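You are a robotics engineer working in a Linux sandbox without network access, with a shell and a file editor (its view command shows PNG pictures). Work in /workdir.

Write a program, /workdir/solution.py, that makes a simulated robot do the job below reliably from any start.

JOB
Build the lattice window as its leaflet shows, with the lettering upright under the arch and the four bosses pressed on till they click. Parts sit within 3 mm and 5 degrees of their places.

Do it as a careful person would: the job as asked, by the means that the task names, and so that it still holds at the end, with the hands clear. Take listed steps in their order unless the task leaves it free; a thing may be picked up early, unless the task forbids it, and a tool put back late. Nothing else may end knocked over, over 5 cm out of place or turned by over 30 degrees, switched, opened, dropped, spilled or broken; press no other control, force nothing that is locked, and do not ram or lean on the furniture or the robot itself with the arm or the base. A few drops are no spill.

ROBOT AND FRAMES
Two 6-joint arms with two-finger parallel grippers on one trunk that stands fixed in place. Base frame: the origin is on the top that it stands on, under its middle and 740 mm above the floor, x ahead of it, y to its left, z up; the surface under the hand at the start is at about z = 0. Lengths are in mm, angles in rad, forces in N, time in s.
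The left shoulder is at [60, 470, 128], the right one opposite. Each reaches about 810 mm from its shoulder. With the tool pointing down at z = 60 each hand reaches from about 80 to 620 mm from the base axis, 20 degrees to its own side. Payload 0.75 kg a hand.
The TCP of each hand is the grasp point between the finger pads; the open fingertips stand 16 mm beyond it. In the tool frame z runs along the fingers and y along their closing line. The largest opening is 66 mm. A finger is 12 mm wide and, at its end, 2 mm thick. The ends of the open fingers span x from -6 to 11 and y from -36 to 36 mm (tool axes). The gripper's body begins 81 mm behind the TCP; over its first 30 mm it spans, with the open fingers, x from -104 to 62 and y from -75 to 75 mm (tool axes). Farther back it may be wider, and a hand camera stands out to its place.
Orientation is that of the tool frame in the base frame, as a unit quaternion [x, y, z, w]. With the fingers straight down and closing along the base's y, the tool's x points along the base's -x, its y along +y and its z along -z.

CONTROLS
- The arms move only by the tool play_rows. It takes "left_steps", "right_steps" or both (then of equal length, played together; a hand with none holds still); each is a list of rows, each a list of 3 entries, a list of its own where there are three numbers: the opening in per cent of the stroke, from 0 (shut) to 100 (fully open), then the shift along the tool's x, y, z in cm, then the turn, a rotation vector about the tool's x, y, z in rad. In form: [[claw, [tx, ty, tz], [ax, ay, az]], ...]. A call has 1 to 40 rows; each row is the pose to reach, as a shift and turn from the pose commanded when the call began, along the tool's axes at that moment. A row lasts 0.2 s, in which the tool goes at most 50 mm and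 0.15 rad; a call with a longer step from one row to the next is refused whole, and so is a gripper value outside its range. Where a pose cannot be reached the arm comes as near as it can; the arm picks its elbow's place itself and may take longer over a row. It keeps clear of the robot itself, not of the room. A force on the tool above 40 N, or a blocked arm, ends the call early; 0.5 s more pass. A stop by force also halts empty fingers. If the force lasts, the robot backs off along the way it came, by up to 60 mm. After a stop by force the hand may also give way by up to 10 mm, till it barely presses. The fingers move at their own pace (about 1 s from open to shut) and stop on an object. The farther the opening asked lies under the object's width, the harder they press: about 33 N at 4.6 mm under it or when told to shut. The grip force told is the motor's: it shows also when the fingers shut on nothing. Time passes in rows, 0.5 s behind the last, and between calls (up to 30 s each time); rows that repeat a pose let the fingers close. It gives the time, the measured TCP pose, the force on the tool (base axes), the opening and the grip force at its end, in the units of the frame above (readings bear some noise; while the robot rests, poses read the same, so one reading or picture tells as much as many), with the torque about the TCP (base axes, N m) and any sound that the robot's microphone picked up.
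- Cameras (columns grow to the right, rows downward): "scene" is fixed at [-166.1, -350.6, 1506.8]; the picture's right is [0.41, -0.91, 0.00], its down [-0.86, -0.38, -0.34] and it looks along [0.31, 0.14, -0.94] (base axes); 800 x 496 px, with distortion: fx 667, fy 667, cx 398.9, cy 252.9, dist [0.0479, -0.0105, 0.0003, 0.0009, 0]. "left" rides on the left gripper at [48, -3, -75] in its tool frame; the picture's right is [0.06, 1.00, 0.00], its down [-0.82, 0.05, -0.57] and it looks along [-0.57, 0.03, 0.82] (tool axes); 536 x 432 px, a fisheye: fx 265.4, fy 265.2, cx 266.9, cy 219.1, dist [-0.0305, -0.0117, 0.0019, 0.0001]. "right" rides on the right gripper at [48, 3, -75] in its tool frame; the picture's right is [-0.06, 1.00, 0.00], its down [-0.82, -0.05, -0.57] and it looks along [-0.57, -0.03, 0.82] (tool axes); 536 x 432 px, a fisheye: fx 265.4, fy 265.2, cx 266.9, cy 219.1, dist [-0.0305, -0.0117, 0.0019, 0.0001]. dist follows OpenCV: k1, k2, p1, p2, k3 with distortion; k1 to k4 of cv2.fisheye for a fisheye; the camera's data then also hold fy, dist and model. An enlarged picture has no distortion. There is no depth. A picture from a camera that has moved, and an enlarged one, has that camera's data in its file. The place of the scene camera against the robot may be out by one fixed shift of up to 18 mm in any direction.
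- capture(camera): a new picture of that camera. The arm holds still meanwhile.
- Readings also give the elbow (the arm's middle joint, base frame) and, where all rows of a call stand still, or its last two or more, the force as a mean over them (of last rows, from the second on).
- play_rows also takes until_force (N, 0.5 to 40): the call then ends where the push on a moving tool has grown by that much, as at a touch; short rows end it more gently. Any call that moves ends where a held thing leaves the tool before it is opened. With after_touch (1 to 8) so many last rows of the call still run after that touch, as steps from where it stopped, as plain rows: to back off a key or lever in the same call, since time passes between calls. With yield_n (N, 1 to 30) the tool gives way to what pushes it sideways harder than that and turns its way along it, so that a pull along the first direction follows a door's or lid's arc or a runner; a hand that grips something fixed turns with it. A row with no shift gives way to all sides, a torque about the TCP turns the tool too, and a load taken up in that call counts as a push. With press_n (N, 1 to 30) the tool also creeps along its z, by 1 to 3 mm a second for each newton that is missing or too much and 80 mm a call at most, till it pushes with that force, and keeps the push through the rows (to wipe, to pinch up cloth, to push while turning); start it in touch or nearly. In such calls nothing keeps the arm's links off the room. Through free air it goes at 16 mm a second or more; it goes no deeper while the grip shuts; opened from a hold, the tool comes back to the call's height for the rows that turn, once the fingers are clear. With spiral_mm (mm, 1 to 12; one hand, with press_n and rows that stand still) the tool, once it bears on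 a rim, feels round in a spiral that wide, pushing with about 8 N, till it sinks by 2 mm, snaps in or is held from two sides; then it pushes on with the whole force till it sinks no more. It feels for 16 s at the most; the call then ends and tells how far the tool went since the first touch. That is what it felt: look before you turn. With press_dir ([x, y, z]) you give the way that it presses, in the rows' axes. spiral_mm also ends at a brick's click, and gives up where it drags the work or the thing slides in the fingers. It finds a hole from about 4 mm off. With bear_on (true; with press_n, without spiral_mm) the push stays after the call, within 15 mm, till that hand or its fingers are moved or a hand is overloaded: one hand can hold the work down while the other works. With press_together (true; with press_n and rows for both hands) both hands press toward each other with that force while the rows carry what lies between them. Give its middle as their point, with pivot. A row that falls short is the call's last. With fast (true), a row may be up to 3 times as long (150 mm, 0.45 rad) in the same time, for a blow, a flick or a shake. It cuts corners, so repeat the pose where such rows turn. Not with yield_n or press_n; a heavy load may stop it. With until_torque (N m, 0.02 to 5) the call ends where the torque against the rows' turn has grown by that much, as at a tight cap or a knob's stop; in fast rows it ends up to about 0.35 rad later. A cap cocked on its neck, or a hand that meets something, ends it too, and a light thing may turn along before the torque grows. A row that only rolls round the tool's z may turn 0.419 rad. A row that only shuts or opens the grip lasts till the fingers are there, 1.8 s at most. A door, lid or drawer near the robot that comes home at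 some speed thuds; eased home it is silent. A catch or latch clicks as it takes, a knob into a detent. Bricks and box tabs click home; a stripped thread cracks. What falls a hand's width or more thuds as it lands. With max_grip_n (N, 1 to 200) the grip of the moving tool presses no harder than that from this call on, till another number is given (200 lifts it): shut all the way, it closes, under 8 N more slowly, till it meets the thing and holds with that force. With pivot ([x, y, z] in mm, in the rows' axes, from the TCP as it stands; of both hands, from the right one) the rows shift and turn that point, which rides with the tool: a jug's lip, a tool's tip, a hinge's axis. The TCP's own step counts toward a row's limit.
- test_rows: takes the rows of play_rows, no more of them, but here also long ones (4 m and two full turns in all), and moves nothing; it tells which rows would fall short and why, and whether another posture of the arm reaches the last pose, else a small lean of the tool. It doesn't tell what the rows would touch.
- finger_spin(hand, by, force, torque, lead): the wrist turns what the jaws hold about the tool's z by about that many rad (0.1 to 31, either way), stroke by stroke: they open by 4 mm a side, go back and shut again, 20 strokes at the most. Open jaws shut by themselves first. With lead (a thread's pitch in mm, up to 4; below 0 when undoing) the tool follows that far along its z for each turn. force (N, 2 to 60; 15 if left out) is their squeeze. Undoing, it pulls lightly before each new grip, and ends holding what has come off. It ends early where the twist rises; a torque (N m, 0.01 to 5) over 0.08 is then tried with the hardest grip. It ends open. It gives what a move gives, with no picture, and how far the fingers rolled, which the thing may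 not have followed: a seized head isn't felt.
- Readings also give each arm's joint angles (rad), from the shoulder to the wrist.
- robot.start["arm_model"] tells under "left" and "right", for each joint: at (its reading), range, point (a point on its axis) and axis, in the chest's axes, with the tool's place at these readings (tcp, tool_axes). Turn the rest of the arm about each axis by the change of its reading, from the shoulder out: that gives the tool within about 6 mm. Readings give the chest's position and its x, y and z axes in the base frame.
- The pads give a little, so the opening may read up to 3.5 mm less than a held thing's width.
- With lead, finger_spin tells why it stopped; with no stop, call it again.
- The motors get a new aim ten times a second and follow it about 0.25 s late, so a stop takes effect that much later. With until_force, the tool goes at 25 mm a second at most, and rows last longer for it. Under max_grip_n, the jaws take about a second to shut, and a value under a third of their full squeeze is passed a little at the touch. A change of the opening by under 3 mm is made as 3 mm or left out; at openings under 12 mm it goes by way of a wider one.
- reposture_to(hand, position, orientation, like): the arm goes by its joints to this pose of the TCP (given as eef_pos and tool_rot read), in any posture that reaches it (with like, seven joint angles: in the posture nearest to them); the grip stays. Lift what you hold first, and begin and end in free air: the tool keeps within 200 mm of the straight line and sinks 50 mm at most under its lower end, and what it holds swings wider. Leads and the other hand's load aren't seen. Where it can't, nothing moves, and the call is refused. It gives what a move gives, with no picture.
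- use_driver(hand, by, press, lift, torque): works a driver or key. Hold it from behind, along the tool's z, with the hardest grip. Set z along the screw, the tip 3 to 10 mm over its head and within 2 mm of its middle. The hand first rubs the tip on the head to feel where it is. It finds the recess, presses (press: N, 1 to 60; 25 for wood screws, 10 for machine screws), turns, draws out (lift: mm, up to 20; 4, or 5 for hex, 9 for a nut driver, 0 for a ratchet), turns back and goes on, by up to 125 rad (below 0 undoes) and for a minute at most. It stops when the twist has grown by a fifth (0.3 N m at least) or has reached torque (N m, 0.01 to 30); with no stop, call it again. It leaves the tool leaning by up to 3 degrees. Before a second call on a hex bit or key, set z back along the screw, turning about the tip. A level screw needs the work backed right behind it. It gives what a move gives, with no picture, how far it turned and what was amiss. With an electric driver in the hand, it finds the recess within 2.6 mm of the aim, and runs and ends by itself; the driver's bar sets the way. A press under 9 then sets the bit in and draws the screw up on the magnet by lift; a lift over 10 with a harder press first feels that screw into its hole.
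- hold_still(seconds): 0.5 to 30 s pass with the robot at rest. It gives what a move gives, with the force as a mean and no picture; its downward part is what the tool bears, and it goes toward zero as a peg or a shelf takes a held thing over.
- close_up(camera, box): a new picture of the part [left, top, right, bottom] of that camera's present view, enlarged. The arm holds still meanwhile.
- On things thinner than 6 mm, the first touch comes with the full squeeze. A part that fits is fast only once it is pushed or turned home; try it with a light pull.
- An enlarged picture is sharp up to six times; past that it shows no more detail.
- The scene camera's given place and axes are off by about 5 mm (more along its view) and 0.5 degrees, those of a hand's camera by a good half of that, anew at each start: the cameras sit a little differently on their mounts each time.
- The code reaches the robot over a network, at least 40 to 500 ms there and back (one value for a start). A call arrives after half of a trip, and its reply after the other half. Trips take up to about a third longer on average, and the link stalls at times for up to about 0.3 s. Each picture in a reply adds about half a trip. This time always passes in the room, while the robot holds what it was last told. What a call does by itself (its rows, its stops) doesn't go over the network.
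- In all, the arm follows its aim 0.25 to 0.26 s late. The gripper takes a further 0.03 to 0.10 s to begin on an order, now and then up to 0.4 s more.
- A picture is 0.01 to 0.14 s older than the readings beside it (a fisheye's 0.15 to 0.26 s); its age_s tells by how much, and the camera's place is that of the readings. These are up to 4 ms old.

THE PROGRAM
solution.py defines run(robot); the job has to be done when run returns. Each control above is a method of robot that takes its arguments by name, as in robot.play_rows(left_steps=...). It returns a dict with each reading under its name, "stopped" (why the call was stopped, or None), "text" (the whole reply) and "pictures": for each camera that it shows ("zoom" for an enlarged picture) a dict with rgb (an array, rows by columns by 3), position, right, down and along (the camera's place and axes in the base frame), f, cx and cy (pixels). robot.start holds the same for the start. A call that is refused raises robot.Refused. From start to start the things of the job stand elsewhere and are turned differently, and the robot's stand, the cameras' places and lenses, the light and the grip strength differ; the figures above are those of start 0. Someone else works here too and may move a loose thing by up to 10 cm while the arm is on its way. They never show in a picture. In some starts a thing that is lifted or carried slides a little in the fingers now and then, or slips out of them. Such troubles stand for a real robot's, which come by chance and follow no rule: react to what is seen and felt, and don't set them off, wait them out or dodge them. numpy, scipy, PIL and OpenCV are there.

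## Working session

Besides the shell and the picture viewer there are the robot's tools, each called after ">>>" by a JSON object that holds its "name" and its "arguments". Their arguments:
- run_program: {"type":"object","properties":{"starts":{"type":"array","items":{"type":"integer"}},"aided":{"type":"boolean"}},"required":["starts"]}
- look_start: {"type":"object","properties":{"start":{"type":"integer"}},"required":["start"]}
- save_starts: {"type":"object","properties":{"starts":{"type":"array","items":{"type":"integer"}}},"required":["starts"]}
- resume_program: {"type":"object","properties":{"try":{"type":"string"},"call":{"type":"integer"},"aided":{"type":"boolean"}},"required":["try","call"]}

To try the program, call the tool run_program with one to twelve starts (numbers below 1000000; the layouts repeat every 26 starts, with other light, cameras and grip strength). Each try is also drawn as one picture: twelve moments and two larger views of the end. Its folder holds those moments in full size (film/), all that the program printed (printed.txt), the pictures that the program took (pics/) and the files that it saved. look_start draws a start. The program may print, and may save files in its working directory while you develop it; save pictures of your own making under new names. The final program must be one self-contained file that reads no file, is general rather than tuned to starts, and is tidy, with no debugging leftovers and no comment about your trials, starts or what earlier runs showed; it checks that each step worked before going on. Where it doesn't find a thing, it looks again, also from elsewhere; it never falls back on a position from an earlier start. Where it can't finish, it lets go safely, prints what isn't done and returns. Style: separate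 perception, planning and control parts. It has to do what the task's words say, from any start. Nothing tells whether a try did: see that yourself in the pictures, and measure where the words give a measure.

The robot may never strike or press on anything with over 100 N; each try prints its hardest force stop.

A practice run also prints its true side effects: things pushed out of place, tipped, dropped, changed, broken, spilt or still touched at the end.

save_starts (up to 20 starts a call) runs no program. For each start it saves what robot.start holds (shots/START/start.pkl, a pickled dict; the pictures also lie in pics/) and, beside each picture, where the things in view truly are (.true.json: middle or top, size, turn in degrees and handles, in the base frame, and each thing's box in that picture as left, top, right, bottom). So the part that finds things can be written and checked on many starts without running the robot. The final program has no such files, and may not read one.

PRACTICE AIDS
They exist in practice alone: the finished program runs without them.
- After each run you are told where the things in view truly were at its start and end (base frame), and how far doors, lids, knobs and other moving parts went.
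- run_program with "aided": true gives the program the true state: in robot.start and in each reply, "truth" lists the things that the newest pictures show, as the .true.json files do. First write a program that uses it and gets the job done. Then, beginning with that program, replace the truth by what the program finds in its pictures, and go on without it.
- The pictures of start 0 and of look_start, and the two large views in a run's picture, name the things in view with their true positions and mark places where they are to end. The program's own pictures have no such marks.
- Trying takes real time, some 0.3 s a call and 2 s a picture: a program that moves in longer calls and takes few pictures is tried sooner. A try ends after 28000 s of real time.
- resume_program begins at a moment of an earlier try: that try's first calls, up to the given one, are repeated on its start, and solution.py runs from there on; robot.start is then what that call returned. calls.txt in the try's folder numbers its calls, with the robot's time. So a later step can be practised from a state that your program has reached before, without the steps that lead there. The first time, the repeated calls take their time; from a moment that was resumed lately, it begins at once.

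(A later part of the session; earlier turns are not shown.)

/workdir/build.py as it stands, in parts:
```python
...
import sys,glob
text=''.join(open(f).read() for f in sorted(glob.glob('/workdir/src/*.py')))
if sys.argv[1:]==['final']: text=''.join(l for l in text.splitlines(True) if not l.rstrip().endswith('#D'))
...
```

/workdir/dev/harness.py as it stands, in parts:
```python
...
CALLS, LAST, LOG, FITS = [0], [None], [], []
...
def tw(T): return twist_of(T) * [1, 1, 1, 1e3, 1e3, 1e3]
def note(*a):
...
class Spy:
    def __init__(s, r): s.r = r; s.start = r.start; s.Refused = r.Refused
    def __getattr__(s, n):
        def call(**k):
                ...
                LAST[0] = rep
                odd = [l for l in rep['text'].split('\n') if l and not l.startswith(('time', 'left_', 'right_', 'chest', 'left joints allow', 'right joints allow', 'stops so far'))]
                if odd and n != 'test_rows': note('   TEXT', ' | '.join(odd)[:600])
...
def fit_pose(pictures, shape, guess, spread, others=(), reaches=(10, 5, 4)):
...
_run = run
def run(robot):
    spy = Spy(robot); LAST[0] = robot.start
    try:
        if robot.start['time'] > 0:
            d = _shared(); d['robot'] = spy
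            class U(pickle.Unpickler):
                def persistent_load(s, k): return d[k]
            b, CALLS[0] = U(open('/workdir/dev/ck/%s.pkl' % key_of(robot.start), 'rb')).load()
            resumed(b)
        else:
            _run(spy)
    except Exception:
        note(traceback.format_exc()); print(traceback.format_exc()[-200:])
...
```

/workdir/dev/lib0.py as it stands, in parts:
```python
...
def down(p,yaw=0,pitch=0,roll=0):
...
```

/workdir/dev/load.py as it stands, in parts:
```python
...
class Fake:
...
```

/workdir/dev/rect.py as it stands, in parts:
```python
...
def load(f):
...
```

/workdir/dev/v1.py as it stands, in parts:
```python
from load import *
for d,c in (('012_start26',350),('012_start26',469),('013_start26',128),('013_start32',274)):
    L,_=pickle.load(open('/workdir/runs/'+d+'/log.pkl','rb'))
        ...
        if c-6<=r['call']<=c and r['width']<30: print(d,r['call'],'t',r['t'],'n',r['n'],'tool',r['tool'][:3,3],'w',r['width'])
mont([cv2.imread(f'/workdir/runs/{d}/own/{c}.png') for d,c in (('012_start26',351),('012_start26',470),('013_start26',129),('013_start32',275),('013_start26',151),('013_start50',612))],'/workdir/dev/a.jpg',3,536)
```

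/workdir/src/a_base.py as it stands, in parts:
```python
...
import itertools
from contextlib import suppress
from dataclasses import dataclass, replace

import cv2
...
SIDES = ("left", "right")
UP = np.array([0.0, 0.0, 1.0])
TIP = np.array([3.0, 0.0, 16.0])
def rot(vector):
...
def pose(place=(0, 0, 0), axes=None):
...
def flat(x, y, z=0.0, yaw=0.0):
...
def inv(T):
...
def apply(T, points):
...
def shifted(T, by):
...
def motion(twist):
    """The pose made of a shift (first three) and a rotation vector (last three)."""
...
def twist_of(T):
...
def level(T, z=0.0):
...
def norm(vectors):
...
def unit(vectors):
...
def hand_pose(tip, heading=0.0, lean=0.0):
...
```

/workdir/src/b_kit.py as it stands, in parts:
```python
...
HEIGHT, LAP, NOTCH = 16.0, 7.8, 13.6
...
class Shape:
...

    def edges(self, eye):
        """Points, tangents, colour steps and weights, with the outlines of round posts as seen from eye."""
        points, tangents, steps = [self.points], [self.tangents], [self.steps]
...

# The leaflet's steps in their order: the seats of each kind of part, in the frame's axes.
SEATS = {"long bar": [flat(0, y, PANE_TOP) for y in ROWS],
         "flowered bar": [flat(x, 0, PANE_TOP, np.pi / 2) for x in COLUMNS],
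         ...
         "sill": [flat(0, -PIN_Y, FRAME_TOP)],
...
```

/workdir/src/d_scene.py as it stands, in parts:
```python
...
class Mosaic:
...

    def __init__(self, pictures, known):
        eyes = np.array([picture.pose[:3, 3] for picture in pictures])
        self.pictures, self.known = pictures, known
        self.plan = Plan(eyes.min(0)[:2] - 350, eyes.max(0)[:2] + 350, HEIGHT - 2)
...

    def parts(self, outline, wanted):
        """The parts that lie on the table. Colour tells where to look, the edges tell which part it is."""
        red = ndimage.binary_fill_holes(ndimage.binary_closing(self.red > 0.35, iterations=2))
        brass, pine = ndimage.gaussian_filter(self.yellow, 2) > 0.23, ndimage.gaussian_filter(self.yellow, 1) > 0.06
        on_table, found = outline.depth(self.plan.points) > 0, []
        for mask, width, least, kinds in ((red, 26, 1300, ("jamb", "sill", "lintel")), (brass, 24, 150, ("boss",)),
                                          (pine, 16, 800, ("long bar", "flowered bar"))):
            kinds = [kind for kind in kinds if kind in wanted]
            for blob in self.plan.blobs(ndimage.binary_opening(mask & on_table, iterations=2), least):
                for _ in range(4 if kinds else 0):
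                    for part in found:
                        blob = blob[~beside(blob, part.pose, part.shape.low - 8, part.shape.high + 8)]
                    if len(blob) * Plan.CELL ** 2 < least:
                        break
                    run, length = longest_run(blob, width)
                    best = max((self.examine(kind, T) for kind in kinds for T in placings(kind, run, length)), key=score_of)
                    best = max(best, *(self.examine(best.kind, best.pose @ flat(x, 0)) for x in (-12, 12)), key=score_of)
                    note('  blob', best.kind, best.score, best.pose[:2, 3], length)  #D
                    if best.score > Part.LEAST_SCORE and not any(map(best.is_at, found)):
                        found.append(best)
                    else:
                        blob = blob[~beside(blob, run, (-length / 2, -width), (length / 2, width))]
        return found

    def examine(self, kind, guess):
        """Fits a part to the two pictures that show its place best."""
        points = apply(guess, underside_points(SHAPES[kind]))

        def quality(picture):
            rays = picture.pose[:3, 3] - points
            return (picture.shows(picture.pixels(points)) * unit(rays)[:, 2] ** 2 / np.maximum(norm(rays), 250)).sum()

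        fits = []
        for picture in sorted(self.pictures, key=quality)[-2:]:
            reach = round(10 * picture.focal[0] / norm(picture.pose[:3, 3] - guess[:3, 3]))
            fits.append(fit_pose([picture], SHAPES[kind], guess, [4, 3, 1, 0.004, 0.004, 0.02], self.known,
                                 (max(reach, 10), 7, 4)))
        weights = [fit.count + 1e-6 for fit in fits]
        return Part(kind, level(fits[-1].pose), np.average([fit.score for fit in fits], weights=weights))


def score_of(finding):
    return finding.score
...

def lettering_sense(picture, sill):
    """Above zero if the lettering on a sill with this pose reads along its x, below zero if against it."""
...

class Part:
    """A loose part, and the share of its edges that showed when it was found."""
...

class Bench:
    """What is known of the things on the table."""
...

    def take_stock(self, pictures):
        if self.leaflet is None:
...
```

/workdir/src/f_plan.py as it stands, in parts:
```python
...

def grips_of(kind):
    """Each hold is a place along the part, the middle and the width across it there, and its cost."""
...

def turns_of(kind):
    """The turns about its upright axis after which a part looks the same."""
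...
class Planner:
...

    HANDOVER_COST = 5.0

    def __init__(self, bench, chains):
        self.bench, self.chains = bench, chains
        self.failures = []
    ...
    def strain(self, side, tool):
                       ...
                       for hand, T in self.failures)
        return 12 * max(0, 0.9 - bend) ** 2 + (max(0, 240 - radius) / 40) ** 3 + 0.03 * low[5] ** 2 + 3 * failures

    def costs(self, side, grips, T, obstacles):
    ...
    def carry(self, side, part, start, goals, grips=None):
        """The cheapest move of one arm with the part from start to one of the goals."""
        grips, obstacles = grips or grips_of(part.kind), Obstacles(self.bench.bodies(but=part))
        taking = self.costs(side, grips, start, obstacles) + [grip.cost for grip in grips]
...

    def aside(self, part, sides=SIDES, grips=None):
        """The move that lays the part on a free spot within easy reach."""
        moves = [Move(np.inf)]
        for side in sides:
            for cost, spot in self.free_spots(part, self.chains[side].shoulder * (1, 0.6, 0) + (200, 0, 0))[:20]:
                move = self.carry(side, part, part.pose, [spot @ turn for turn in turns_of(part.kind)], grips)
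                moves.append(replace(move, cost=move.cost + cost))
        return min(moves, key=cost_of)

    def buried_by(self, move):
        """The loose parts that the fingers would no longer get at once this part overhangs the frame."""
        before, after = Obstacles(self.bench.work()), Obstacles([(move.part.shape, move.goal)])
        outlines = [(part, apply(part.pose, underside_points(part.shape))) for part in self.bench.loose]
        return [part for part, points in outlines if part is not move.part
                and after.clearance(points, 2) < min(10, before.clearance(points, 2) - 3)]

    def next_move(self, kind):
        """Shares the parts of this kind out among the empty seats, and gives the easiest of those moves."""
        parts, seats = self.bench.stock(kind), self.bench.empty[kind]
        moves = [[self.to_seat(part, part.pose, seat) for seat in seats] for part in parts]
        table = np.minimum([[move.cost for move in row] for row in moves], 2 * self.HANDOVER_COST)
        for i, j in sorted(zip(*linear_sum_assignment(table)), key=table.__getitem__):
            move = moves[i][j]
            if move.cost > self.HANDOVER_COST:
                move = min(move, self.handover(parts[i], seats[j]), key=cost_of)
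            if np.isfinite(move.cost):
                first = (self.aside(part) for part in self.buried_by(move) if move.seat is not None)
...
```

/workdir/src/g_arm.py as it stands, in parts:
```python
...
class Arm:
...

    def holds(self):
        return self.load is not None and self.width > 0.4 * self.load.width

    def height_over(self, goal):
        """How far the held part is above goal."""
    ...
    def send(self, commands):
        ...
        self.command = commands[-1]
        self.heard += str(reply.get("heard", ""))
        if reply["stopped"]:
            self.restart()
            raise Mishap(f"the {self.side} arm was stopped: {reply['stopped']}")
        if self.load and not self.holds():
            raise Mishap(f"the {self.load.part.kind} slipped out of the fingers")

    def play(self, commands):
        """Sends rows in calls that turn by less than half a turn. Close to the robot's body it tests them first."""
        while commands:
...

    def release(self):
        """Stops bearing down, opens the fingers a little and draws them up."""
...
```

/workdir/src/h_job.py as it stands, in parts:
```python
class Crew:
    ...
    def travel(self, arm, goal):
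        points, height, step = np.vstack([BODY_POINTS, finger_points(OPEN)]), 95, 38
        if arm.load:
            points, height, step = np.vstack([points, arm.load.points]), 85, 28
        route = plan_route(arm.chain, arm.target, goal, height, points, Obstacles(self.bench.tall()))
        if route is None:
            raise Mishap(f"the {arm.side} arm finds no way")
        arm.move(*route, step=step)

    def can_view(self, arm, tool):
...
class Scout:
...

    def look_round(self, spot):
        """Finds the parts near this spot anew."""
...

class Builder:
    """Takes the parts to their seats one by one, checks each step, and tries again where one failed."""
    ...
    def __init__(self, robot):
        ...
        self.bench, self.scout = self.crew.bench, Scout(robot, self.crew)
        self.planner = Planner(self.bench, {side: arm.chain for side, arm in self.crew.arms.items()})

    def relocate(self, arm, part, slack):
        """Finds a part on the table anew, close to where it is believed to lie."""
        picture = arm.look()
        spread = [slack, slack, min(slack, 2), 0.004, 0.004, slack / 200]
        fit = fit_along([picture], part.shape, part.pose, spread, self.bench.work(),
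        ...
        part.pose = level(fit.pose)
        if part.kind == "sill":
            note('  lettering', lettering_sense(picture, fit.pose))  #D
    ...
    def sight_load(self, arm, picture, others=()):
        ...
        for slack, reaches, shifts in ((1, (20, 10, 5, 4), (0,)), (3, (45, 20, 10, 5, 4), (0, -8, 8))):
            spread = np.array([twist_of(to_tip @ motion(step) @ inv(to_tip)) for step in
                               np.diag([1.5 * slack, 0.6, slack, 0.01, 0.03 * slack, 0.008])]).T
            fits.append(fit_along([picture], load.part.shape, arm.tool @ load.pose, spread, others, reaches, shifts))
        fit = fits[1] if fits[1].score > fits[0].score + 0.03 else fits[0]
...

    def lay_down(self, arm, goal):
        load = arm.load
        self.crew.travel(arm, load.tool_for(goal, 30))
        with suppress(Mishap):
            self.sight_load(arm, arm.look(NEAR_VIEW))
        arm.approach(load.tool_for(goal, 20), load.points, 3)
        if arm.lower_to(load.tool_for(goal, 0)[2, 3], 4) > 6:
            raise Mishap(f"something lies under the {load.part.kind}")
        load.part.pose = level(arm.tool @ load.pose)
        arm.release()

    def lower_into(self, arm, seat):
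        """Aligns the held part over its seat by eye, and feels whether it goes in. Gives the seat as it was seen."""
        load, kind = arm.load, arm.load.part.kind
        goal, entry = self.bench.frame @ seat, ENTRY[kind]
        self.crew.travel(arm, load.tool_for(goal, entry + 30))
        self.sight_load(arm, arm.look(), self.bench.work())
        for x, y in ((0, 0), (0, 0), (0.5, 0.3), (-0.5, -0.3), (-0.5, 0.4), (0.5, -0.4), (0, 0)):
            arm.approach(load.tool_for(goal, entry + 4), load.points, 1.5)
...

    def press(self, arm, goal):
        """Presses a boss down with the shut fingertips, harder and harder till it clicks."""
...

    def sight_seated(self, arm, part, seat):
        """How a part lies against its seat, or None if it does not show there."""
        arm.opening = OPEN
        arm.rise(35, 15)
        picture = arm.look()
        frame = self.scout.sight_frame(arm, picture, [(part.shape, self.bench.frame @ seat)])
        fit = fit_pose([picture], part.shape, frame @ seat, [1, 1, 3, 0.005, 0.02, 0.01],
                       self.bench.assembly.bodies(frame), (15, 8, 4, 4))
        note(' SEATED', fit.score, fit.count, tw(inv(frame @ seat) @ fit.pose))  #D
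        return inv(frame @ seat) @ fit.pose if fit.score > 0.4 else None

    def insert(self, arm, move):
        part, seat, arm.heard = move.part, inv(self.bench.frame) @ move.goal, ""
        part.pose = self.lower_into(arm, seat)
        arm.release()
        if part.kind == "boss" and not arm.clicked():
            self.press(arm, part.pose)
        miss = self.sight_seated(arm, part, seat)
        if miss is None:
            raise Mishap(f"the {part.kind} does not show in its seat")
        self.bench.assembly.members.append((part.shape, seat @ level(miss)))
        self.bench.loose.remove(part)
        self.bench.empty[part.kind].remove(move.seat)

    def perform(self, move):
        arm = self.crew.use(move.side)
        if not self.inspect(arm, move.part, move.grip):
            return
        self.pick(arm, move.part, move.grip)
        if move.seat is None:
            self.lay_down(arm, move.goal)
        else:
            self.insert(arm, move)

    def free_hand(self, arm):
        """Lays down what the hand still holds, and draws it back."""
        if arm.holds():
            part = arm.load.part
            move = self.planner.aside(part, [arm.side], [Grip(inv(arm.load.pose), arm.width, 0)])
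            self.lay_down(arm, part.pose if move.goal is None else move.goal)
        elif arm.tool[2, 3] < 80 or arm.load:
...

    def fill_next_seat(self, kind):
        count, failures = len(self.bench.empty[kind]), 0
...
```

```bash
cd /workdir && cat > dev/k1.py <<'E'
from load import *
for run,n in (('013_start31',5),('013_start32',6),('013_start50',24)):
  L,_=pickle.load(open(f'/workdir/runs/{run}/log.pkl','rb'))
  for side in SIDES:
    c=Chain(Fake(n).start,side);A=[];B=[]
    l=[e for e in L if e['side']==side]
    for a,b in zip(l,l[1:]):
        if abs(a['q']-b['q']).max()>0.05: continue
        ax,p,h=c.links(b['q']);J=np.hstack([np.cross(ax,(h[:3,3]-p)/1000),ax])
        M=np.linalg.inv(J)[:3]
        A.append(-M*((b['cmd']-b['q'])-(a['cmd']-a['q'])));B.append(np.subtract(b['force'],a['force']))
    A=np.vstack(A);B=np.concatenate(B);w=np.ones(len(B))
    for i in range(5):
        K=np.linalg.lstsq(A*w[:,None],B*w,rcond=None)[0];r=B-A@K;w=1/np.sqrt(1+(r/2)**2)
    print(run,side,K,np.median(abs(r)),np.median(abs(B)),len(B))
E
cd dev && python3 k1.py
```

```text
013_start31 left [ -0.3   22.51  17.91  -3.97  33.92 -15.29] 1.1731745562666567 1.0999999999999996 414
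013_start31 right [ -3.92   1.19  76.5  109.99 -37.9   19.13] 1.9823862018199951 2.1 201
013_start32 left [  34.03   22.95    4.14 -459.68   21.18  -12.03] 1.0924501465568242 1.0 525
013_start32 right [ 30.96 -37.51  12.07 238.05  11.86 -30.01] 1.1782928138478908 1.1 258
013_start50 left [ 58.59  28.35  51.3   25.33  20.71 -24.68] 1.1229686938012848 1.0499999999999998 384
013_start50 right [-40.21   5.28  16.36 795.12  94.35  35.71] 1.6747047426647603 1.4 327
```

```bash
cd /workdir && cat > dev/k1.py <<'E'
from load import *
import re
np.set_printoptions(precision=1)
R=[]
for run,n in (('013_start31',5),('013_start32',6),('013_start50',24)):
  L,_=pickle.load(open(f'/workdir/runs/{run}/log.pkl','rb'));E={e['call']:e for e in L}
  calls=[int(l.split()[0]) for l in open(f'/workdir/runs/{run}/notes.txt') if ' press ' in l]
  for k in calls:
    e=E[k]
    if k-1 not in calls: f0=np.array(E[max(c for c in E if c<k)]['force'])
    c=Chain(Fake(n).start,e['side']);ax,p,h=c.links(e['q']);F=np.array(e['force'])-f0
    tq=np.cross(ax,(apply(h,TIP)-p)/1000)@-F
    if F[2]>12: print(k,F,'dq',(e['aim']-e['q'])*1e3,'tq',tq);R.append((e['aim']-e['q'],tq))
R=np.array(R);print((R[:,1]**2).sum(0)/(R[:,0]*R[:,1]).sum(0))
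E
cd dev && python3 k1.py
```

```text
535 [ 0.8  1.2 12.5] dq [ -1.    9.2  18.6   1.7 -19.6  -3.2] tq [-0.   7.3  4.4 -0.1  0.6 -0. ]
536 [ 5.6  5.3 16.2] dq [ -0.4  13.8  16.6   0.9 -19.4  -2.2] tq [ 0.8  9.9  7.1  0.2  2.1 -0. ]
571 [ 4.  -2.7 15. ] dq [ -0.8  11.    8.4   1.2 -10.1   2.5] tq [ 0.1  6.9  5.7 -0.1  1.   0. ]
572 [ 2.  -1.3 17.6] dq [-1.  16.9  5.5  2.1 -9.3  2.3] tq [ 0.1  7.8  5.6 -0.1  0.5 -0. ]
598 [ 2.2  4.4 12.4] dq [ 1.1 10.5  3.1  0.5 -6.9 -4.5] tq [0.2 6.6 5.  0.2 1.  0. ]
632 [ 3.3 -4.  12.6] dq [ 2.7  8.9  1.6 -0.2 -3.6 -1.1] tq [-0.5  5.9  5.1 -0.   1.   0. ]
633 [ 1.9 -2.  14.5] dq [ 3.  14.9  2.3 -0.9 -5.6  1.9] tq [-0.2  6.6  4.9  0.1  0.5  0. ]
634 [-3.3  1.4 13.2] dq [ 2.4 18.6  4.3 -0.2 -9.5  0.2] tq [-0.4  5.5  2.5 -0.1 -0.8 -0. ]
743 [ 1.6 -3.3 14.3] dq [ 3.8  9.5  4.4  1.7 -4.8  0.1] tq [-0.2  4.9  5.   0.1  0.8  0. ]
744 [ 0.3 -1.  20.8] dq [  3.4  15.8   6.2   2.8 -11.1  -1. ] tq [-0.1  6.8  5.7  0.1  0.2  0. ]
512 [ 3.7  5.1 13.9] dq [  0.2   7.9   9.6  -0.2 -11.5  -3.3] tq [ 0.1  7.6  5.8  0.1  1.3 -0. ]
607 [-4.2 13.3 17.1] dq [  2.3  17.8   4.9  -5.1 -10.5   3.8] tq [ 0.4  4.8  0.5  0.1 -0.9  0. ]
608 [-6.6 18.2 26.1] dq [  3.   26.8   5.6  -9.4 -13.1  11.5] tq [ 0.3  7.5  1.5  0.1 -1.   0. ]
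674 [ 3.4 -3.8 13.1] dq [  0.9   8.9   9.2  -0.9 -11.8   3.4] tq [-0.   6.   5.2 -0.3  1.  -0. ]
675 [ 0.7 -1.5 16.6] dq [ -0.1  15.4   6.7   0.6 -11.8  -2.2] tq [-0.2  7.3  5.  -0.3  0.3 -0. ]
[-648.6  505.1  680.2 -419.4 -166.3    2.1]
```

```bash
cd /workdir && cp -r src dev/src_013 && python3 - <<'E'
import re
def sub(f,a,b,n=1):
    p='/workdir/src/'+f;t=open(p).read();assert t.count(a)>=1,(f,a);assert n!=1 or t.count(a)==1,(f,a,t.count(a));open(p,'w').write(t.replace(a,b))
open('/workdir/dev/ed.py','w').write('''def sub(f,a,b,n=1):
    import glob
    p=glob.glob('/workdir/src/'+f+'*')[0];t=open(p).read();assert t.count(a)>=1,(f,a);assert n!=1 or t.count(a)==1,(f,a,t.count(a));open(p,'w').write(t.replace(a,b))
def block(f,a,z,b):
    """replaces from a up to (not including) z"""
    import glob
    p=glob.glob('/workdir/src/'+f+'*')[0];t=open(p).read();assert t.count(a)==1,(f,a,t.count(a));i=t.index(a);j=t.index(z,i+1) if z else len(t);open(p,'w').write(t[:i]+b+t[j:])
''')
exec(open('/workdir/dev/ed.py').read())
sub('a','from contextlib import suppress\n','from contextlib import suppress\nfrom copy import copy\n')
sub('b','''    def edges(self, eye):
        """Points, tangents''','''    def tipped(self):
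        """This shape after a quarter turn about its length, which brings its underside round to +y."""
        T, shape = pose((0, self.high[2] / 2, -self.low[1]), rot((np.pi / 2, 0, 0))), copy(self)
        shape.points, shape.tangents = apply(T, self.points), self.tangents @ T[:3, :3].T
        shape.boxes, shape.hull = (np.sort(apply(T, b.swapaxes(1, 2)).swapaxes(1, 2)) for b in (self.boxes, self.hull))
        shape.low, shape.high = np.sort(apply(T, [self.low, self.high]), axis=0)
        return shape

    def edges(self, eye):
        """Points, tangents''')
sub('b','''
# The leaflet's steps''','''
# The shapes of a part upright and, for the narrow bars, on its side and upside down.
POSTURES = {kind: [shape, shape.tipped(), shape.tipped().tipped()] if "bar" in kind else [shape]
            for kind, shape in SHAPES.items()}

# The leaflet's steps''')
block('d','    def parts(self, outline, wanted):','def score_of','''    def parts(self, outline, wanted):
        """The parts that lie on the table. Colour tells where to look, the edges tell which part it is."""
        red = ndimage.binary_fill_holes(ndimage.binary_closing(self.red > 0.35, iterations=2))
        brass, pine = ndimage.gaussian_filter(self.yellow, 2) > 0.23, ndimage.gaussian_filter(self.yellow, 1) > 0.06
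        on_table, found = outline.depth(self.plan.points) > 0, []
        for mask, width, least, kinds in ((red, 26, 1300, ("jamb", "sill", "lintel")), (brass, 24, 150, ("boss",)),
                                          (pine, 16, 800, ("long bar", "flowered bar"))):
            kinds = [kind for kind in kinds if kind in wanted]
            for blob in self.plan.blobs(ndimage.binary_opening(mask & on_table, iterations=2), least):
                for _ in range(5 if kinds else 0):
                    for part in found:
                        blob = blob[~beside(blob, part.pose, part.shape.low - 8, part.shape.high + 8)]
                    if len(blob) * Plan.CELL ** 2 < least:
                        break
                    run, length = longest_run(blob, width)
                    best = self.identify([Part(kind, T) for kind in kinds for T in placings(kind, run, length)], found)
                    note('  blob', best and (best.kind, best.quarters, round(best.score, 2), best.pose[:3, 3].round()), length)  #D
                    if best:
                        found.append(best)
                    else:
                        blob = blob[~beside(blob, run, (-length / 2, -width), (length / 2, width))]
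        return found

    def identify(self, guesses, taken):
        """The part that fits best near these guesses and is none of those taken; or None."""
        def best_of(trials):
            fits = [part for part in map(self.examine, trials) if not any(map(part.is_at, taken))]
            return max(fits + [best], key=score_of)

        best = guesses[0]
        best = best_of(guesses)
        if best.score < Part.SURE_SCORE:
            best = best_of(way for guess in guesses for way in self.landings(guess))
        best = best_of(replace(best, pose=best.pose @ flat(x, 0)) for x in (-12, 12))
        return best if best.score > Part.LEAST_SCORE else None

    def landings(self, guess):
        """The ways in which a part may lie after a fall: on any of its sides, and on top of other things."""
        ground = self.known + [(part.shape, part.pose) for part in self.loose if not part.is_at(guess)]
        for quarters, shape in enumerate(POSTURES[guess.kind]):
            for turn in (0, np.pi) if quarters == 1 else (0,):
                yield Part(guess.kind, come_to_rest(shape, guess.pose @ flat(0, 0, 0, turn), ground), quarters)

    def examine(self, guess):
        """Fits a part to the two pictures that show its place best."""
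        points = apply(guess.pose, underside_points(guess.shape))

        def quality(picture):
            rays = picture.pose[:3, 3] - points
            return (picture.shows(picture.pixels(points)) * unit(rays)[:, 2] ** 2 / np.maximum(norm(rays), 250)).sum()

        fits = []
        for picture in sorted(self.pictures, key=quality)[-2:]:
            reach = round(10 * picture.focal[0] / norm((picture.pose - guess.pose)[:3, 3]))
            fits.append(fit_pose([picture], guess.shape, guess.pose, guess.spread(3.5), self.known,
                                 (max(reach, 10), 7, 4)))
        score = np.average([fit.score for fit in fits], weights=[fit.count + 1e-6 for fit in fits])
        return replace(guess, pose=settle(fits[-1].pose), score=score)


''')
sub('d','''    def __init__(self, pictures, known):''','''    def __init__(self, pictures, known, loose=()):''')
sub('d','''self.pictures, self.known = pictures, known''','''self.pictures, self.known, self.loose = pictures, known, loose''')
sub('d','''def lettering_sense(''','''def come_to_rest(shape, T, bodies):
    """The pose in which a part lies on these bodies, or on the table, if it is let down at the level pose T."""
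    points, eye = underside_points(shape) * (1, 0.5, 0), T[:3, 3] + 1e5 * UP
    heights = eye[2] * np.maximum(1 - cast(eye, apply(T, points), bodies)[0], 0)
    slopes = np.arange(-40, 41) / 100
    middles = (heights - slopes[:, None] * points[:, 0]).max(1)
    return T @ pose(middles.min() * UP, rot((0, -slopes[middles.argmin()], 0)))


def settle(T):
    """A part that is seen close to the table lies flat on it."""
    return level(T) if T[2, 3] < 4 else T


def lettering_sense(''')
block('d','class Part:','class Bench','''@dataclass(eq=False)
class Part:
    """A loose part, by how many quarter turns it is tipped over, and the share of its edges that showed."""
    kind: str
    pose: np.ndarray
    quarters: int = 0
    score: float = 0.0

    LEAST_SCORE, SURE_SCORE = 0.45, 0.68

    @property
    def shape(self):
        return POSTURES[self.kind][self.quarters]

    @property
    def perched(self):
        return self.pose[2, 3] > 0.5

    def is_at(self, other):
        return norm((self.pose - other.pose)[:3, 3]) < 11

    def spread(self, slack):
        """How far its pose may be off, if its place on the table is known to within slack."""
        if self.perched:
            return [slack, slack, 2.5, 0.05, 0.02, slack / 150]
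        return [slack, slack, np.clip(slack / 3, 1.2, 2), 0.004, 0.004, slack / 190]


''')
block('d','    def take_stock(self, pictures):','# ====','''    def take_stock(self, pictures, lost=None):
        """Updates the loose parts. A lost part that is not on the bare table is sought round its last place."""
        if self.leaflet is None:
            mosaic = Mosaic(pictures, self.fixtures())
            self.outline = mosaic.table_outline(self.frame[:3, 3], self.outline)
            self.leaflet = mosaic.leaflet(self.outline)
        mosaic = Mosaic(pictures, self.fixtures(), self.loose)
        found = mosaic.parts(self.outline, [kind for kind in SEATS if self.empty[kind]])
        self.loose = found + [old for old in self.loose if not any(map(old.is_at, found))]
        if lost and lost.kind in self.lacking():
            places = [level(lost.pose) @ flat(x, y) for x in (0, -16, 16) for y in range(-24, 25, 12)]
            places += [self.frame @ SEATS[lost.kind][seat] for seat in self.empty[lost.kind]]
            seated = [Part(lost.kind, T) for shape, T in self.work() if shape is SHAPES[lost.kind]]
            part = mosaic.identify([Part(lost.kind, T) for T in places], self.loose + seated)
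            note('  lost', part and (part.quarters, round(part.score, 2), tw(part.pose)))  #D
            self.loose += [part] if part else []


''')
# planning
block('f','def grips_of(kind):','def turns_of','''def grips_of(part):
    """Each hold is a place along the part, the middle and the width across it there, and its cost."""
    bar = HEIGHT if part.quarters == 1 else 12
    holds = {"long bar": [(0, 0, bar, 0), (38, 0, bar, 1.5)],
             "flowered bar": [(19, 0, bar, 0), (55, 0, bar, 3)],
             "jamb": [(0, 0, 26, 0), (25, 0, 26, 1), (50, 0, 26, 4)],
             "sill": [(0, 0, 26, 0), (25, 0, 26, 1), (50, 0, 26, 4)],
             "lintel": [(0, 12, 50, 0), (63, 0, 26, 5)],
             "boss": [(0, 0, 22, 0)]}[part.kind]
    headings, above = (ANY_HEADING, 3.2) if part.kind == "boss" else ((0, np.pi), 4.5)
    return [Grip(hand_pose((x, y, above + 4 * lean), heading, lean), width, cost + 15 * lean ** 2)
            for along, y, width, cost in holds for x in sorted({-along, along})
            for heading in headings for lean in (0, 0.15, 0.28, 0.4)]


''')
sub('f','''def grips_of(part):''','''ANY_HEADING = np.arange(16) * np.pi / 8

# The ways to stand the shut fingertips on a boss. A leaning hand would push sideways and jam it on its pin.
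PRESSES = [Grip(hand_pose(HEIGHT * UP, heading, lean), 0, 80 * lean ** 2)
           for heading in ANY_HEADING for lean in (0, 0.1, 0.2)]


def grips_of(part):''')
sub('f','grips or grips_of(part.kind)','grips or grips_of(part)')
sub('f','''    HANDOVER_COST = 5.0
''','''    HANDOVER_COST = 5.0
    # How far the hand can roll to the side with its fingertips on the table.
    ROLL = 0.9
''')
sub('f','''        return 12 * max(0, 0.9 - bend) ** 2 + (max(0, 240 - radius) / 40) ** 3 + 0.03 * low[5] ** 2 + 3 * failures
''','''        stretch = 12 * max(0, 0.9 - bend) ** 2 + 40 * max(0, 0.6 - low[4]) ** 2
        return stretch + (max(0, 240 - radius) / 40) ** 3 + 0.03 * low[5] ** 2 + 0.3 * low[3] ** 4 + 3 * failures
''')
block('f','    def aside(self','    def buried_by','''    def aside(self, part, sides=SIDES, grips=None):
        """The move that lays the part on a free spot. One that has tipped over is set on its edge, to be tipped back."""
        edge = pose((0, part.shape.high[1], 0))
        roll = edge @ pose(axes=rot((-self.ROLL if part.quarters else 0, 0, 0))) @ inv(edge)
        best = Move(np.inf)
        for side in sides:
            spots = self.free_spots(part, self.chains[side].shoulder * (1, 0.6, 0) + (200, 0, 0))
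            for k, (cost, spot) in enumerate(spots[::1 + len(spots) // 150]):
                if best.cost < k / 15:
                    break
                move = self.carry(side, part, part.pose, [spot @ turn @ roll for turn in turns_of(part.kind)], grips)
                best = min(best, replace(move, cost=move.cost + cost), key=cost_of)
        return best

    def press(self, boss, side):
        """The way to press a boss home; with the arm on this side, unless the other does it much better."""
        moves = [self.carry(hand, boss, boss.pose, [boss.pose], PRESSES) for hand in SIDES]
        return min(moves, key=lambda move: move.cost + (move.side != side))

''')
sub('f','''        """Shares the parts of this kind out among the empty seats, and gives the easiest of those moves."""
''','''        """Shares the parts of this kind out among the empty seats, and gives the easiest of those moves.

        Parts that lie on top of others or have tipped over are put right first.
        """
        for part in sorted(self.bench.loose, key=lambda part: -part.pose[2, 3]):
            if part.perched or part.quarters:
                move = self.aside(part)
                return move if np.isfinite(move.cost) else None
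''')
# control
block('g','    def release(self):',None,'''    def release(self, play=10.0, sideways=0.0):
        """Stops bearing down, opens the fingers a little and draws them away: by sideways, and then up."""
        self.load = None
        self.lower(min(0.0, (self.target - self.tool)[2, 3]), 10)
        self.set_opening(max(self.opening, self.width + play))
        if np.any(sideways):
            self.move(shifted(self.target, sideways), step=3, free=False)
        self.rise(25, 6)


''')
sub('g','''        self.heard += str(reply.get("heard", ""))
        if reply["stopped"]:
            self.restart()
            raise Mishap(f"the {self.side} arm was stopped: {reply['stopped']}")
        if self.load and not self.holds():
            raise Mishap(f"the {self.load.part.kind} slipped out of the fingers")
''','''        self.heard += str(reply.get("heard", ""))
        if reply["stopped"]:
            self.restart()
        if self.load and self.width < 0.4 * self.load.width:
            part, part.pose, self.load = self.load.part, self.tool @ self.load.pose, None
            raise Mishap(f"the {part.kind} slipped out of the fingers")
        if reply["stopped"]:
            raise Mishap(f"the {self.side} arm was stopped: {reply['stopped']}")
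''')
sub('g','''    def holds(self):
        return self.load is not None and self.width > 0.4 * self.load.width

''','')
# job
sub('h','''        arm.move(*route, step=step)
''','''        if arm.load:
            arm.move(route.pop(0), step=15)
        arm.move(*route, step=step)
''')
block('h','    def look_round(self, spot):','class Builder','''    def look_for(self, part):
        """Forgets where a part was believed to lie, and finds the parts round that place anew."""
        self.bench.loose.remove(part)
        arm = min(self.crew.arms.values(), key=lambda arm: norm(part.pose[:3, 3] - arm.chain.shoulder))
        x, y, _ = part.pose[:3, 3] - arm.chain.shoulder
        bearing = -np.sign(arm.chain.shoulder[1]) * np.arctan2(y, x)
        views = [(bearing, min(np.hypot(x, y), 490), turn) for turn in (-1.3, 0, 1.3)]
        pictures = list(self.tour(arm.side, views))
        if pictures:
            self.bench.take_stock(pictures, part)


''')
block('h','        spread = [slack, slack, min(slack, 2)','        if part.kind == "sill":','''        fit = fit_along([picture], part.shape, part.pose, part.spread(slack), self.bench.work(),
                        (30, 15, 5, 4) if slack > 2 else (10, 5, 4), (0, -2 * slack, 2 * slack))
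        note('  part', fit.score, fit.count, tw(inv(part.pose) @ fit.pose))  #D
        if fit.score < Part.LEAST_SCORE:
            raise Mishap(f"the {part.kind} is not where it was")
        if part.kind != "boss" and not part.perched:
            arm.chain.learn(picture, fit, level(fit.pose), (100, 100, 0.3, 0.02, 0.002, 1))
        part.pose = settle(fit.pose) if part.perched else level(fit.pose)
''')
sub('h','''            spread = np.array([twist_of(to_tip @ motion(step) @ inv(to_tip)) for step in
                               np.diag([1.5 * slack, 0.6, slack, 0.01, 0.03 * slack, 0.008])]).T
''','''            pivot = 0.01 if load.part.kind == "boss" else 0.03 * slack
            spread = np.array([twist_of(to_tip @ motion(step) @ inv(to_tip)) for step in
                               np.diag([1.5 * slack, 0.6, slack, 0.01, pivot, 0.008])]).T
''')
block('h','    def lay_down(self, arm, goal):','    def lower_into','''    def lay_down(self, arm, goal):
        """Sets the held part on the table. If it stands on its edge there, the upper finger strokes it over."""
        load = arm.load
        self.crew.travel(arm, load.tool_for(goal, 30))
        with suppress(Mishap):
            self.sight_load(arm, arm.look(NEAR_VIEW))
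        arm.approach(load.tool_for(goal, 20), load.points, 3)
        if arm.lower_to(load.tool_for(goal, 0)[2, 3], 4) > 6:
            raise Mishap(f"something lies under the {load.part.kind}")
        load.part.pose = level(arm.tool @ load.pose)
        if load.part.quarters:
            arm.lower(4, 2)
            note('  on edge', tw(inv(goal) @ arm.tool @ load.pose), arm.height_over(goal))  #D
            arm.release(5, 18 * goal[:3, 2] * (1, 1, 0) + 5 * UP)
        else:
            arm.release()

''')
block('h','    def press(self, arm, goal):','    def fill_next_seat','''    def sight_seated(self, arm, part, seat):
        """Finds a part in its seat or with an end on the rim. Gives its pose in the seat's axes."""
        picture = arm.look()
        frame = self.scout.sight_frame(arm, picture, [(part.shape, self.bench.frame @ seat)])
        rim = 0 if part.kind == "boss" else ENTRY[part.kind] / 2
        guesses = [pose(abs(z) * UP, rot((0, z / part.shape.high[0], 0))) for z in sorted({-rim, 0, rim})]
        fit = max((fit_pose([picture], part.shape, frame @ seat @ guess, [1, 1, 3, 0.005, 0.02, 0.01],
                            self.bench.assembly.bodies(frame), (15, 8, 4, 4)) for guess in guesses), key=score_of)
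        note(' SEATED', fit.score, fit.count, tw(inv(frame @ seat) @ fit.pose))  #D
        if fit.score < 0.4:
            raise Mishap(f"the {part.kind} does not show in its seat")
        part.pose = fit.pose
        return inv(frame @ seat) @ fit.pose

    def press(self, arm, boss, seat):
        """Presses a boss down with the shut fingertips, harder and harder. Tells whether it clicked."""
        for _ in range(3):
            boss.pose = self.bench.frame @ seat
            move = self.planner.press(boss, arm.side)
            if arm.clicked() or move.grip is None:
                break
            arm = self.crew.use(move.side)
            arm.opening, arm.heard = OPEN, ""
            self.planner.avoid(arm.side, boss.pose @ move.grip.tool)
            self.crew.travel(arm, shifted(boss.pose @ move.grip.tool, 35 * UP))
            boss.pose = self.scout.sight_frame(arm, arm.look(), [(boss.shape, boss.pose)]) @ seat
            touch = boss.pose @ move.grip.tool
            arm.set_opening(0)
            arm.approach(shifted(touch, 6 * UP), TIP[None], 0.7)
            with suppress(Mishap):
                while not arm.clicked() and (touch - arm.target)[2, 3] < 40 and (touch - arm.tool)[2, 3] < 5:
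                    arm.lower(2.5, 2.5)
                    note('  press', apply(arm.tool, TIP) - apply(touch, TIP), LAST[0][arm.side + '_contact_force'])  #D
            arm.move(shifted(touch, 15 * UP), step=6)
        return arm.clicked()

    def insert(self, arm, move):
        """Puts the held part in its seat. If it stays on the rim it counts as loose, and is taken off again."""
        part, seat, arm.heard = move.part, inv(self.bench.frame) @ move.goal, ""
        part.pose = self.lower_into(arm, seat)
        arm.release()
        arm.opening = OPEN
        arm.rise(35, 15)
        miss = self.sight_seated(arm, part, seat)
        if apply(miss, underside_points(part.shape))[:, 2].max() > 9:
            return
        if part.kind == "boss" and not self.press(arm, part, seat):
            self.faults.append("a boss has not clicked")
        self.bench.assembly.members.append((part.shape, seat @ level(miss)))
        self.bench.loose.remove(part)
        self.bench.empty[part.kind].remove(move.seat)

    def perform(self, move):
        arm = self.crew.use(move.side)
        if not self.inspect(arm, move.part, move.grip):
            return
        self.pick(arm, move.part, move.grip)
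        if move.seat is None:
            self.lay_down(arm, move.goal)
        else:
            self.insert(arm, move)
        if move.part.quarters:
            self.scout.look_for(move.part)

    def free_hand(self, arm):
        """Lays down what the hand still holds, and draws it back."""
        for _ in range(4):
            if arm.load:
                part = arm.load.part
                move = self.planner.aside(part, [arm.side], [Grip(inv(arm.load.pose), arm.width, 0)])
                goal = part.pose if move.goal is None else move.goal
                self.planner.avoid(arm.side, arm.load.tool_for(goal, 0))
                with suppress(Mishap):
                    self.lay_down(arm, goal)
        if arm.load or arm.tool[2, 3] < 80:
            arm.release()

    def recover(self, move):
        """After a mishap: frees the hand, and finds out where the part is now."""
        arm = self.crew.arms[move.side]
        self.planner.avoid(move.side, (move.goal if arm.load else move.part.pose) @ move.grip.tool)
        arm.look()  #D
        self.free_hand(arm)
        if move.part in self.bench.loose:
            with suppress(Mishap):
                self.scout.look_for(move.part)

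''')
sub('h','''for side, arm in self.crew.arms.items()})
''','''for side, arm in self.crew.arms.items()})
        self.faults = []
''')
block('h','def run(robot):',None,'''def run(robot):
    builder = Builder(robot)
    try:
        builder.scout.explore()
        builder.build()
    except Mishap as mishap:
        left = ", ".join(f"{len(seats)} x {kind}" for kind, seats in builder.bench.empty.items() if seats)
        builder.faults.append(f"{mishap}; not in place: {left}")
    finally:
        builder.stand_back()
    print(f"The window is not finished: {'; '.join(builder.faults)}." if builder.faults else "The window is built.")
''')
E
sed -i "s/'stops so far'))\]/'stops so far'))]/" dev/harness.py; python3 build.py; cat dev/u6.py dev/t6.py; grep -n "CHECKPOINT\|MISHAP\|blob" runs/013_start26/notes.txt | tail -22
```

```text
1846 lines
from u4 import *
import load
for s in map(int,sys.argv[1:]):
    o,pics=load_survey(s,True);t0=time.time()
    m=Mosaic(pics,[(FRAME,o['frame'])]);t1=time.time()
    out=m.table_outline(o['frame'][:3,3]);lf=m.leaflet(out)
    print(s,"table",out.pose[:2,3],out.half,'leaflet',lf and (lf[1][:2,3],np.degrees(yaw_of(lf[1])),lf[0].high[1]*2))
    m=Mosaic(pics,[(FRAME,o["frame"]),lf]);P=m.parts(out);print('time',t1-t0,time.time()-t1)
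    tf=[t for t in o['truth'] if t['name']=='window frame'][0];A=o['frame']@inv(true_pose(tf))
    tr=[(KINDS[t['name']],A@true_pose(t)) for t in truth_of(s) if t['name'] in KINDS]
    for p in P:
        k,T=min(tr,key=lambda t:norm((t[1]-p.pose)[:2,3]));e=inv(T)@p.pose
        print('  ',p.kind,round(p.score,2),'' if k==p.kind else 'WRONG '+k,e[:2,3],round(np.degrees(wrap(yaw_of(e),2*np.pi if k=='lintel' else np.pi)),1))
    print([l[2:] for l in OUT.getvalue().split('\n') if l and float(l.split('[')[0].split()[-1])<=.45]);OUT.seek(0);OUT.truncate()
from load import *
for s in map(int,sys.argv[1:]):
    b=Builder(Fake(s));aid(b);t=time.time();out=[];B=b.bench
    if B.frame is None:B.frame=flat(320,-100,0,-np.pi/2)
    B.outline=Outline(B.frame[:3,3]+[(32+x,y,0) for x,y in rectangle(415,660)])
    for kind,seats in B.empty.items():
        while seats:
            m=b.planner.next_move(kind) if B.stock(kind) else None
            if m is None: out.append(kind+' NONE');break
            out.append(f"{m.part.kind[:2]}{m.side[0].upper()}{'>' if m.seat is None else ''}{m.cost:.0f}"+(f"(o{abs(apply(m.grip.tool,TIP)[0]):.0f},l{np.arccos(-m.grip.tool[2,2]):.2f})" if m.grip.cost>1.5 else ''))
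            if m.seat is None:m.part.pose=m.goal
            else:B.loose.remove(m.part);seats.remove(m.seat);B.assembly.members.append((m.part.shape,inv(B.frame)@m.goal))
            if len(out)>30:break
    print(s,len(out),f'{time.time()-t:.0f}s',' '.join(out),flush=True)
258:433   blob sill 0.85 [376.3 227.7] 264.00
259:433   blob jamb 0.82 [ 258.1 -486.4] 131.27
260:433   blob jamb 0.83 [ 155.7 -640.2] 84.34
261:433   blob boss 0.86 [ 515.3 -494.8] 26.99
262:433   blob boss 0.88 [ 415.9 -586.8] 24.37
263:433   blob boss 0.78 [ 359.5 -349.2] 24.16
264:433   blob boss 0.78 [ 307.3 -635.3] 22.32
265:433   blob long bar 0.47 [153.7 110.2] 215.96
266:433   blob flowered bar 0.30 [168.3 117.2] 203.58
267:433   blob flowered bar 0.77 [ 457.7 -168.7] 175.83
268:433   blob flowered bar 0.73 [ 235.3 -332.4] 123.87
269:433   blob flowered bar 0.78 [ 237.2 -420.9] 121.22
270:433   blob flowered bar 0.73 [ 102. -140.7] 81.63
273:438 MISHAP the long bar is not where it was
274:447   blob lintel 0.63 [431.7 231.3] 204.00
275:447   blob sill 0.74 [376.7 225.7] 195.34
276:447   blob boss 0.42 [ 143.9 -162.8] 33.71
277:447   blob boss 0.39 [ 117.2 -149.1] 27.59
278:447   blob boss 0.37 [ 55.7 -106.4] 27.44
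279:447   blob boss 0.48 [ 81.7 -132.2] 22.24
280:447   blob long bar 0.54 [154. 110.7] 203.91
281:447   blob flowered bar 0.76 [ 101.5 -142.3] 87.62Traceback (most recent call last):
  File "<stdin>", line 139, in <module>
  File "<string>", line 7, in block
ValueError: substring not found
```

```bash
ls -t /tmp/bash_jobs.$UID/ | head -3; d=$(ls -td /tmp/bash_jobs.$UID/* | sed -n 2p); ls -la $d
```

```text
d805feb781ed
total 132
drwxr-xr-x  8 agent agent  4096 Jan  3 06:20 .
drwxr-xr-x 22 root  root   4096 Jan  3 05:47 ..
-rw-r--r--  1 agent agent   864 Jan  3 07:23 build.py
drwxr-xr-x  5 agent agent  4096 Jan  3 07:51 dev
drwxr-xr-x  2 agent agent  4096 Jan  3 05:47 pics
drwxr-xr-x 27 agent agent  4096 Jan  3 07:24 runs
drwxr-xr-x 28 agent agent  4096 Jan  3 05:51 shots
-rw-r--r--  1 agent agent 89374 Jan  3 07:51 solution.py
drwxr-xr-x  2 agent agent  4096 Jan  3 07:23 src
drwxr-xr-x  3 agent agent  4096 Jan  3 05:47 start0
```

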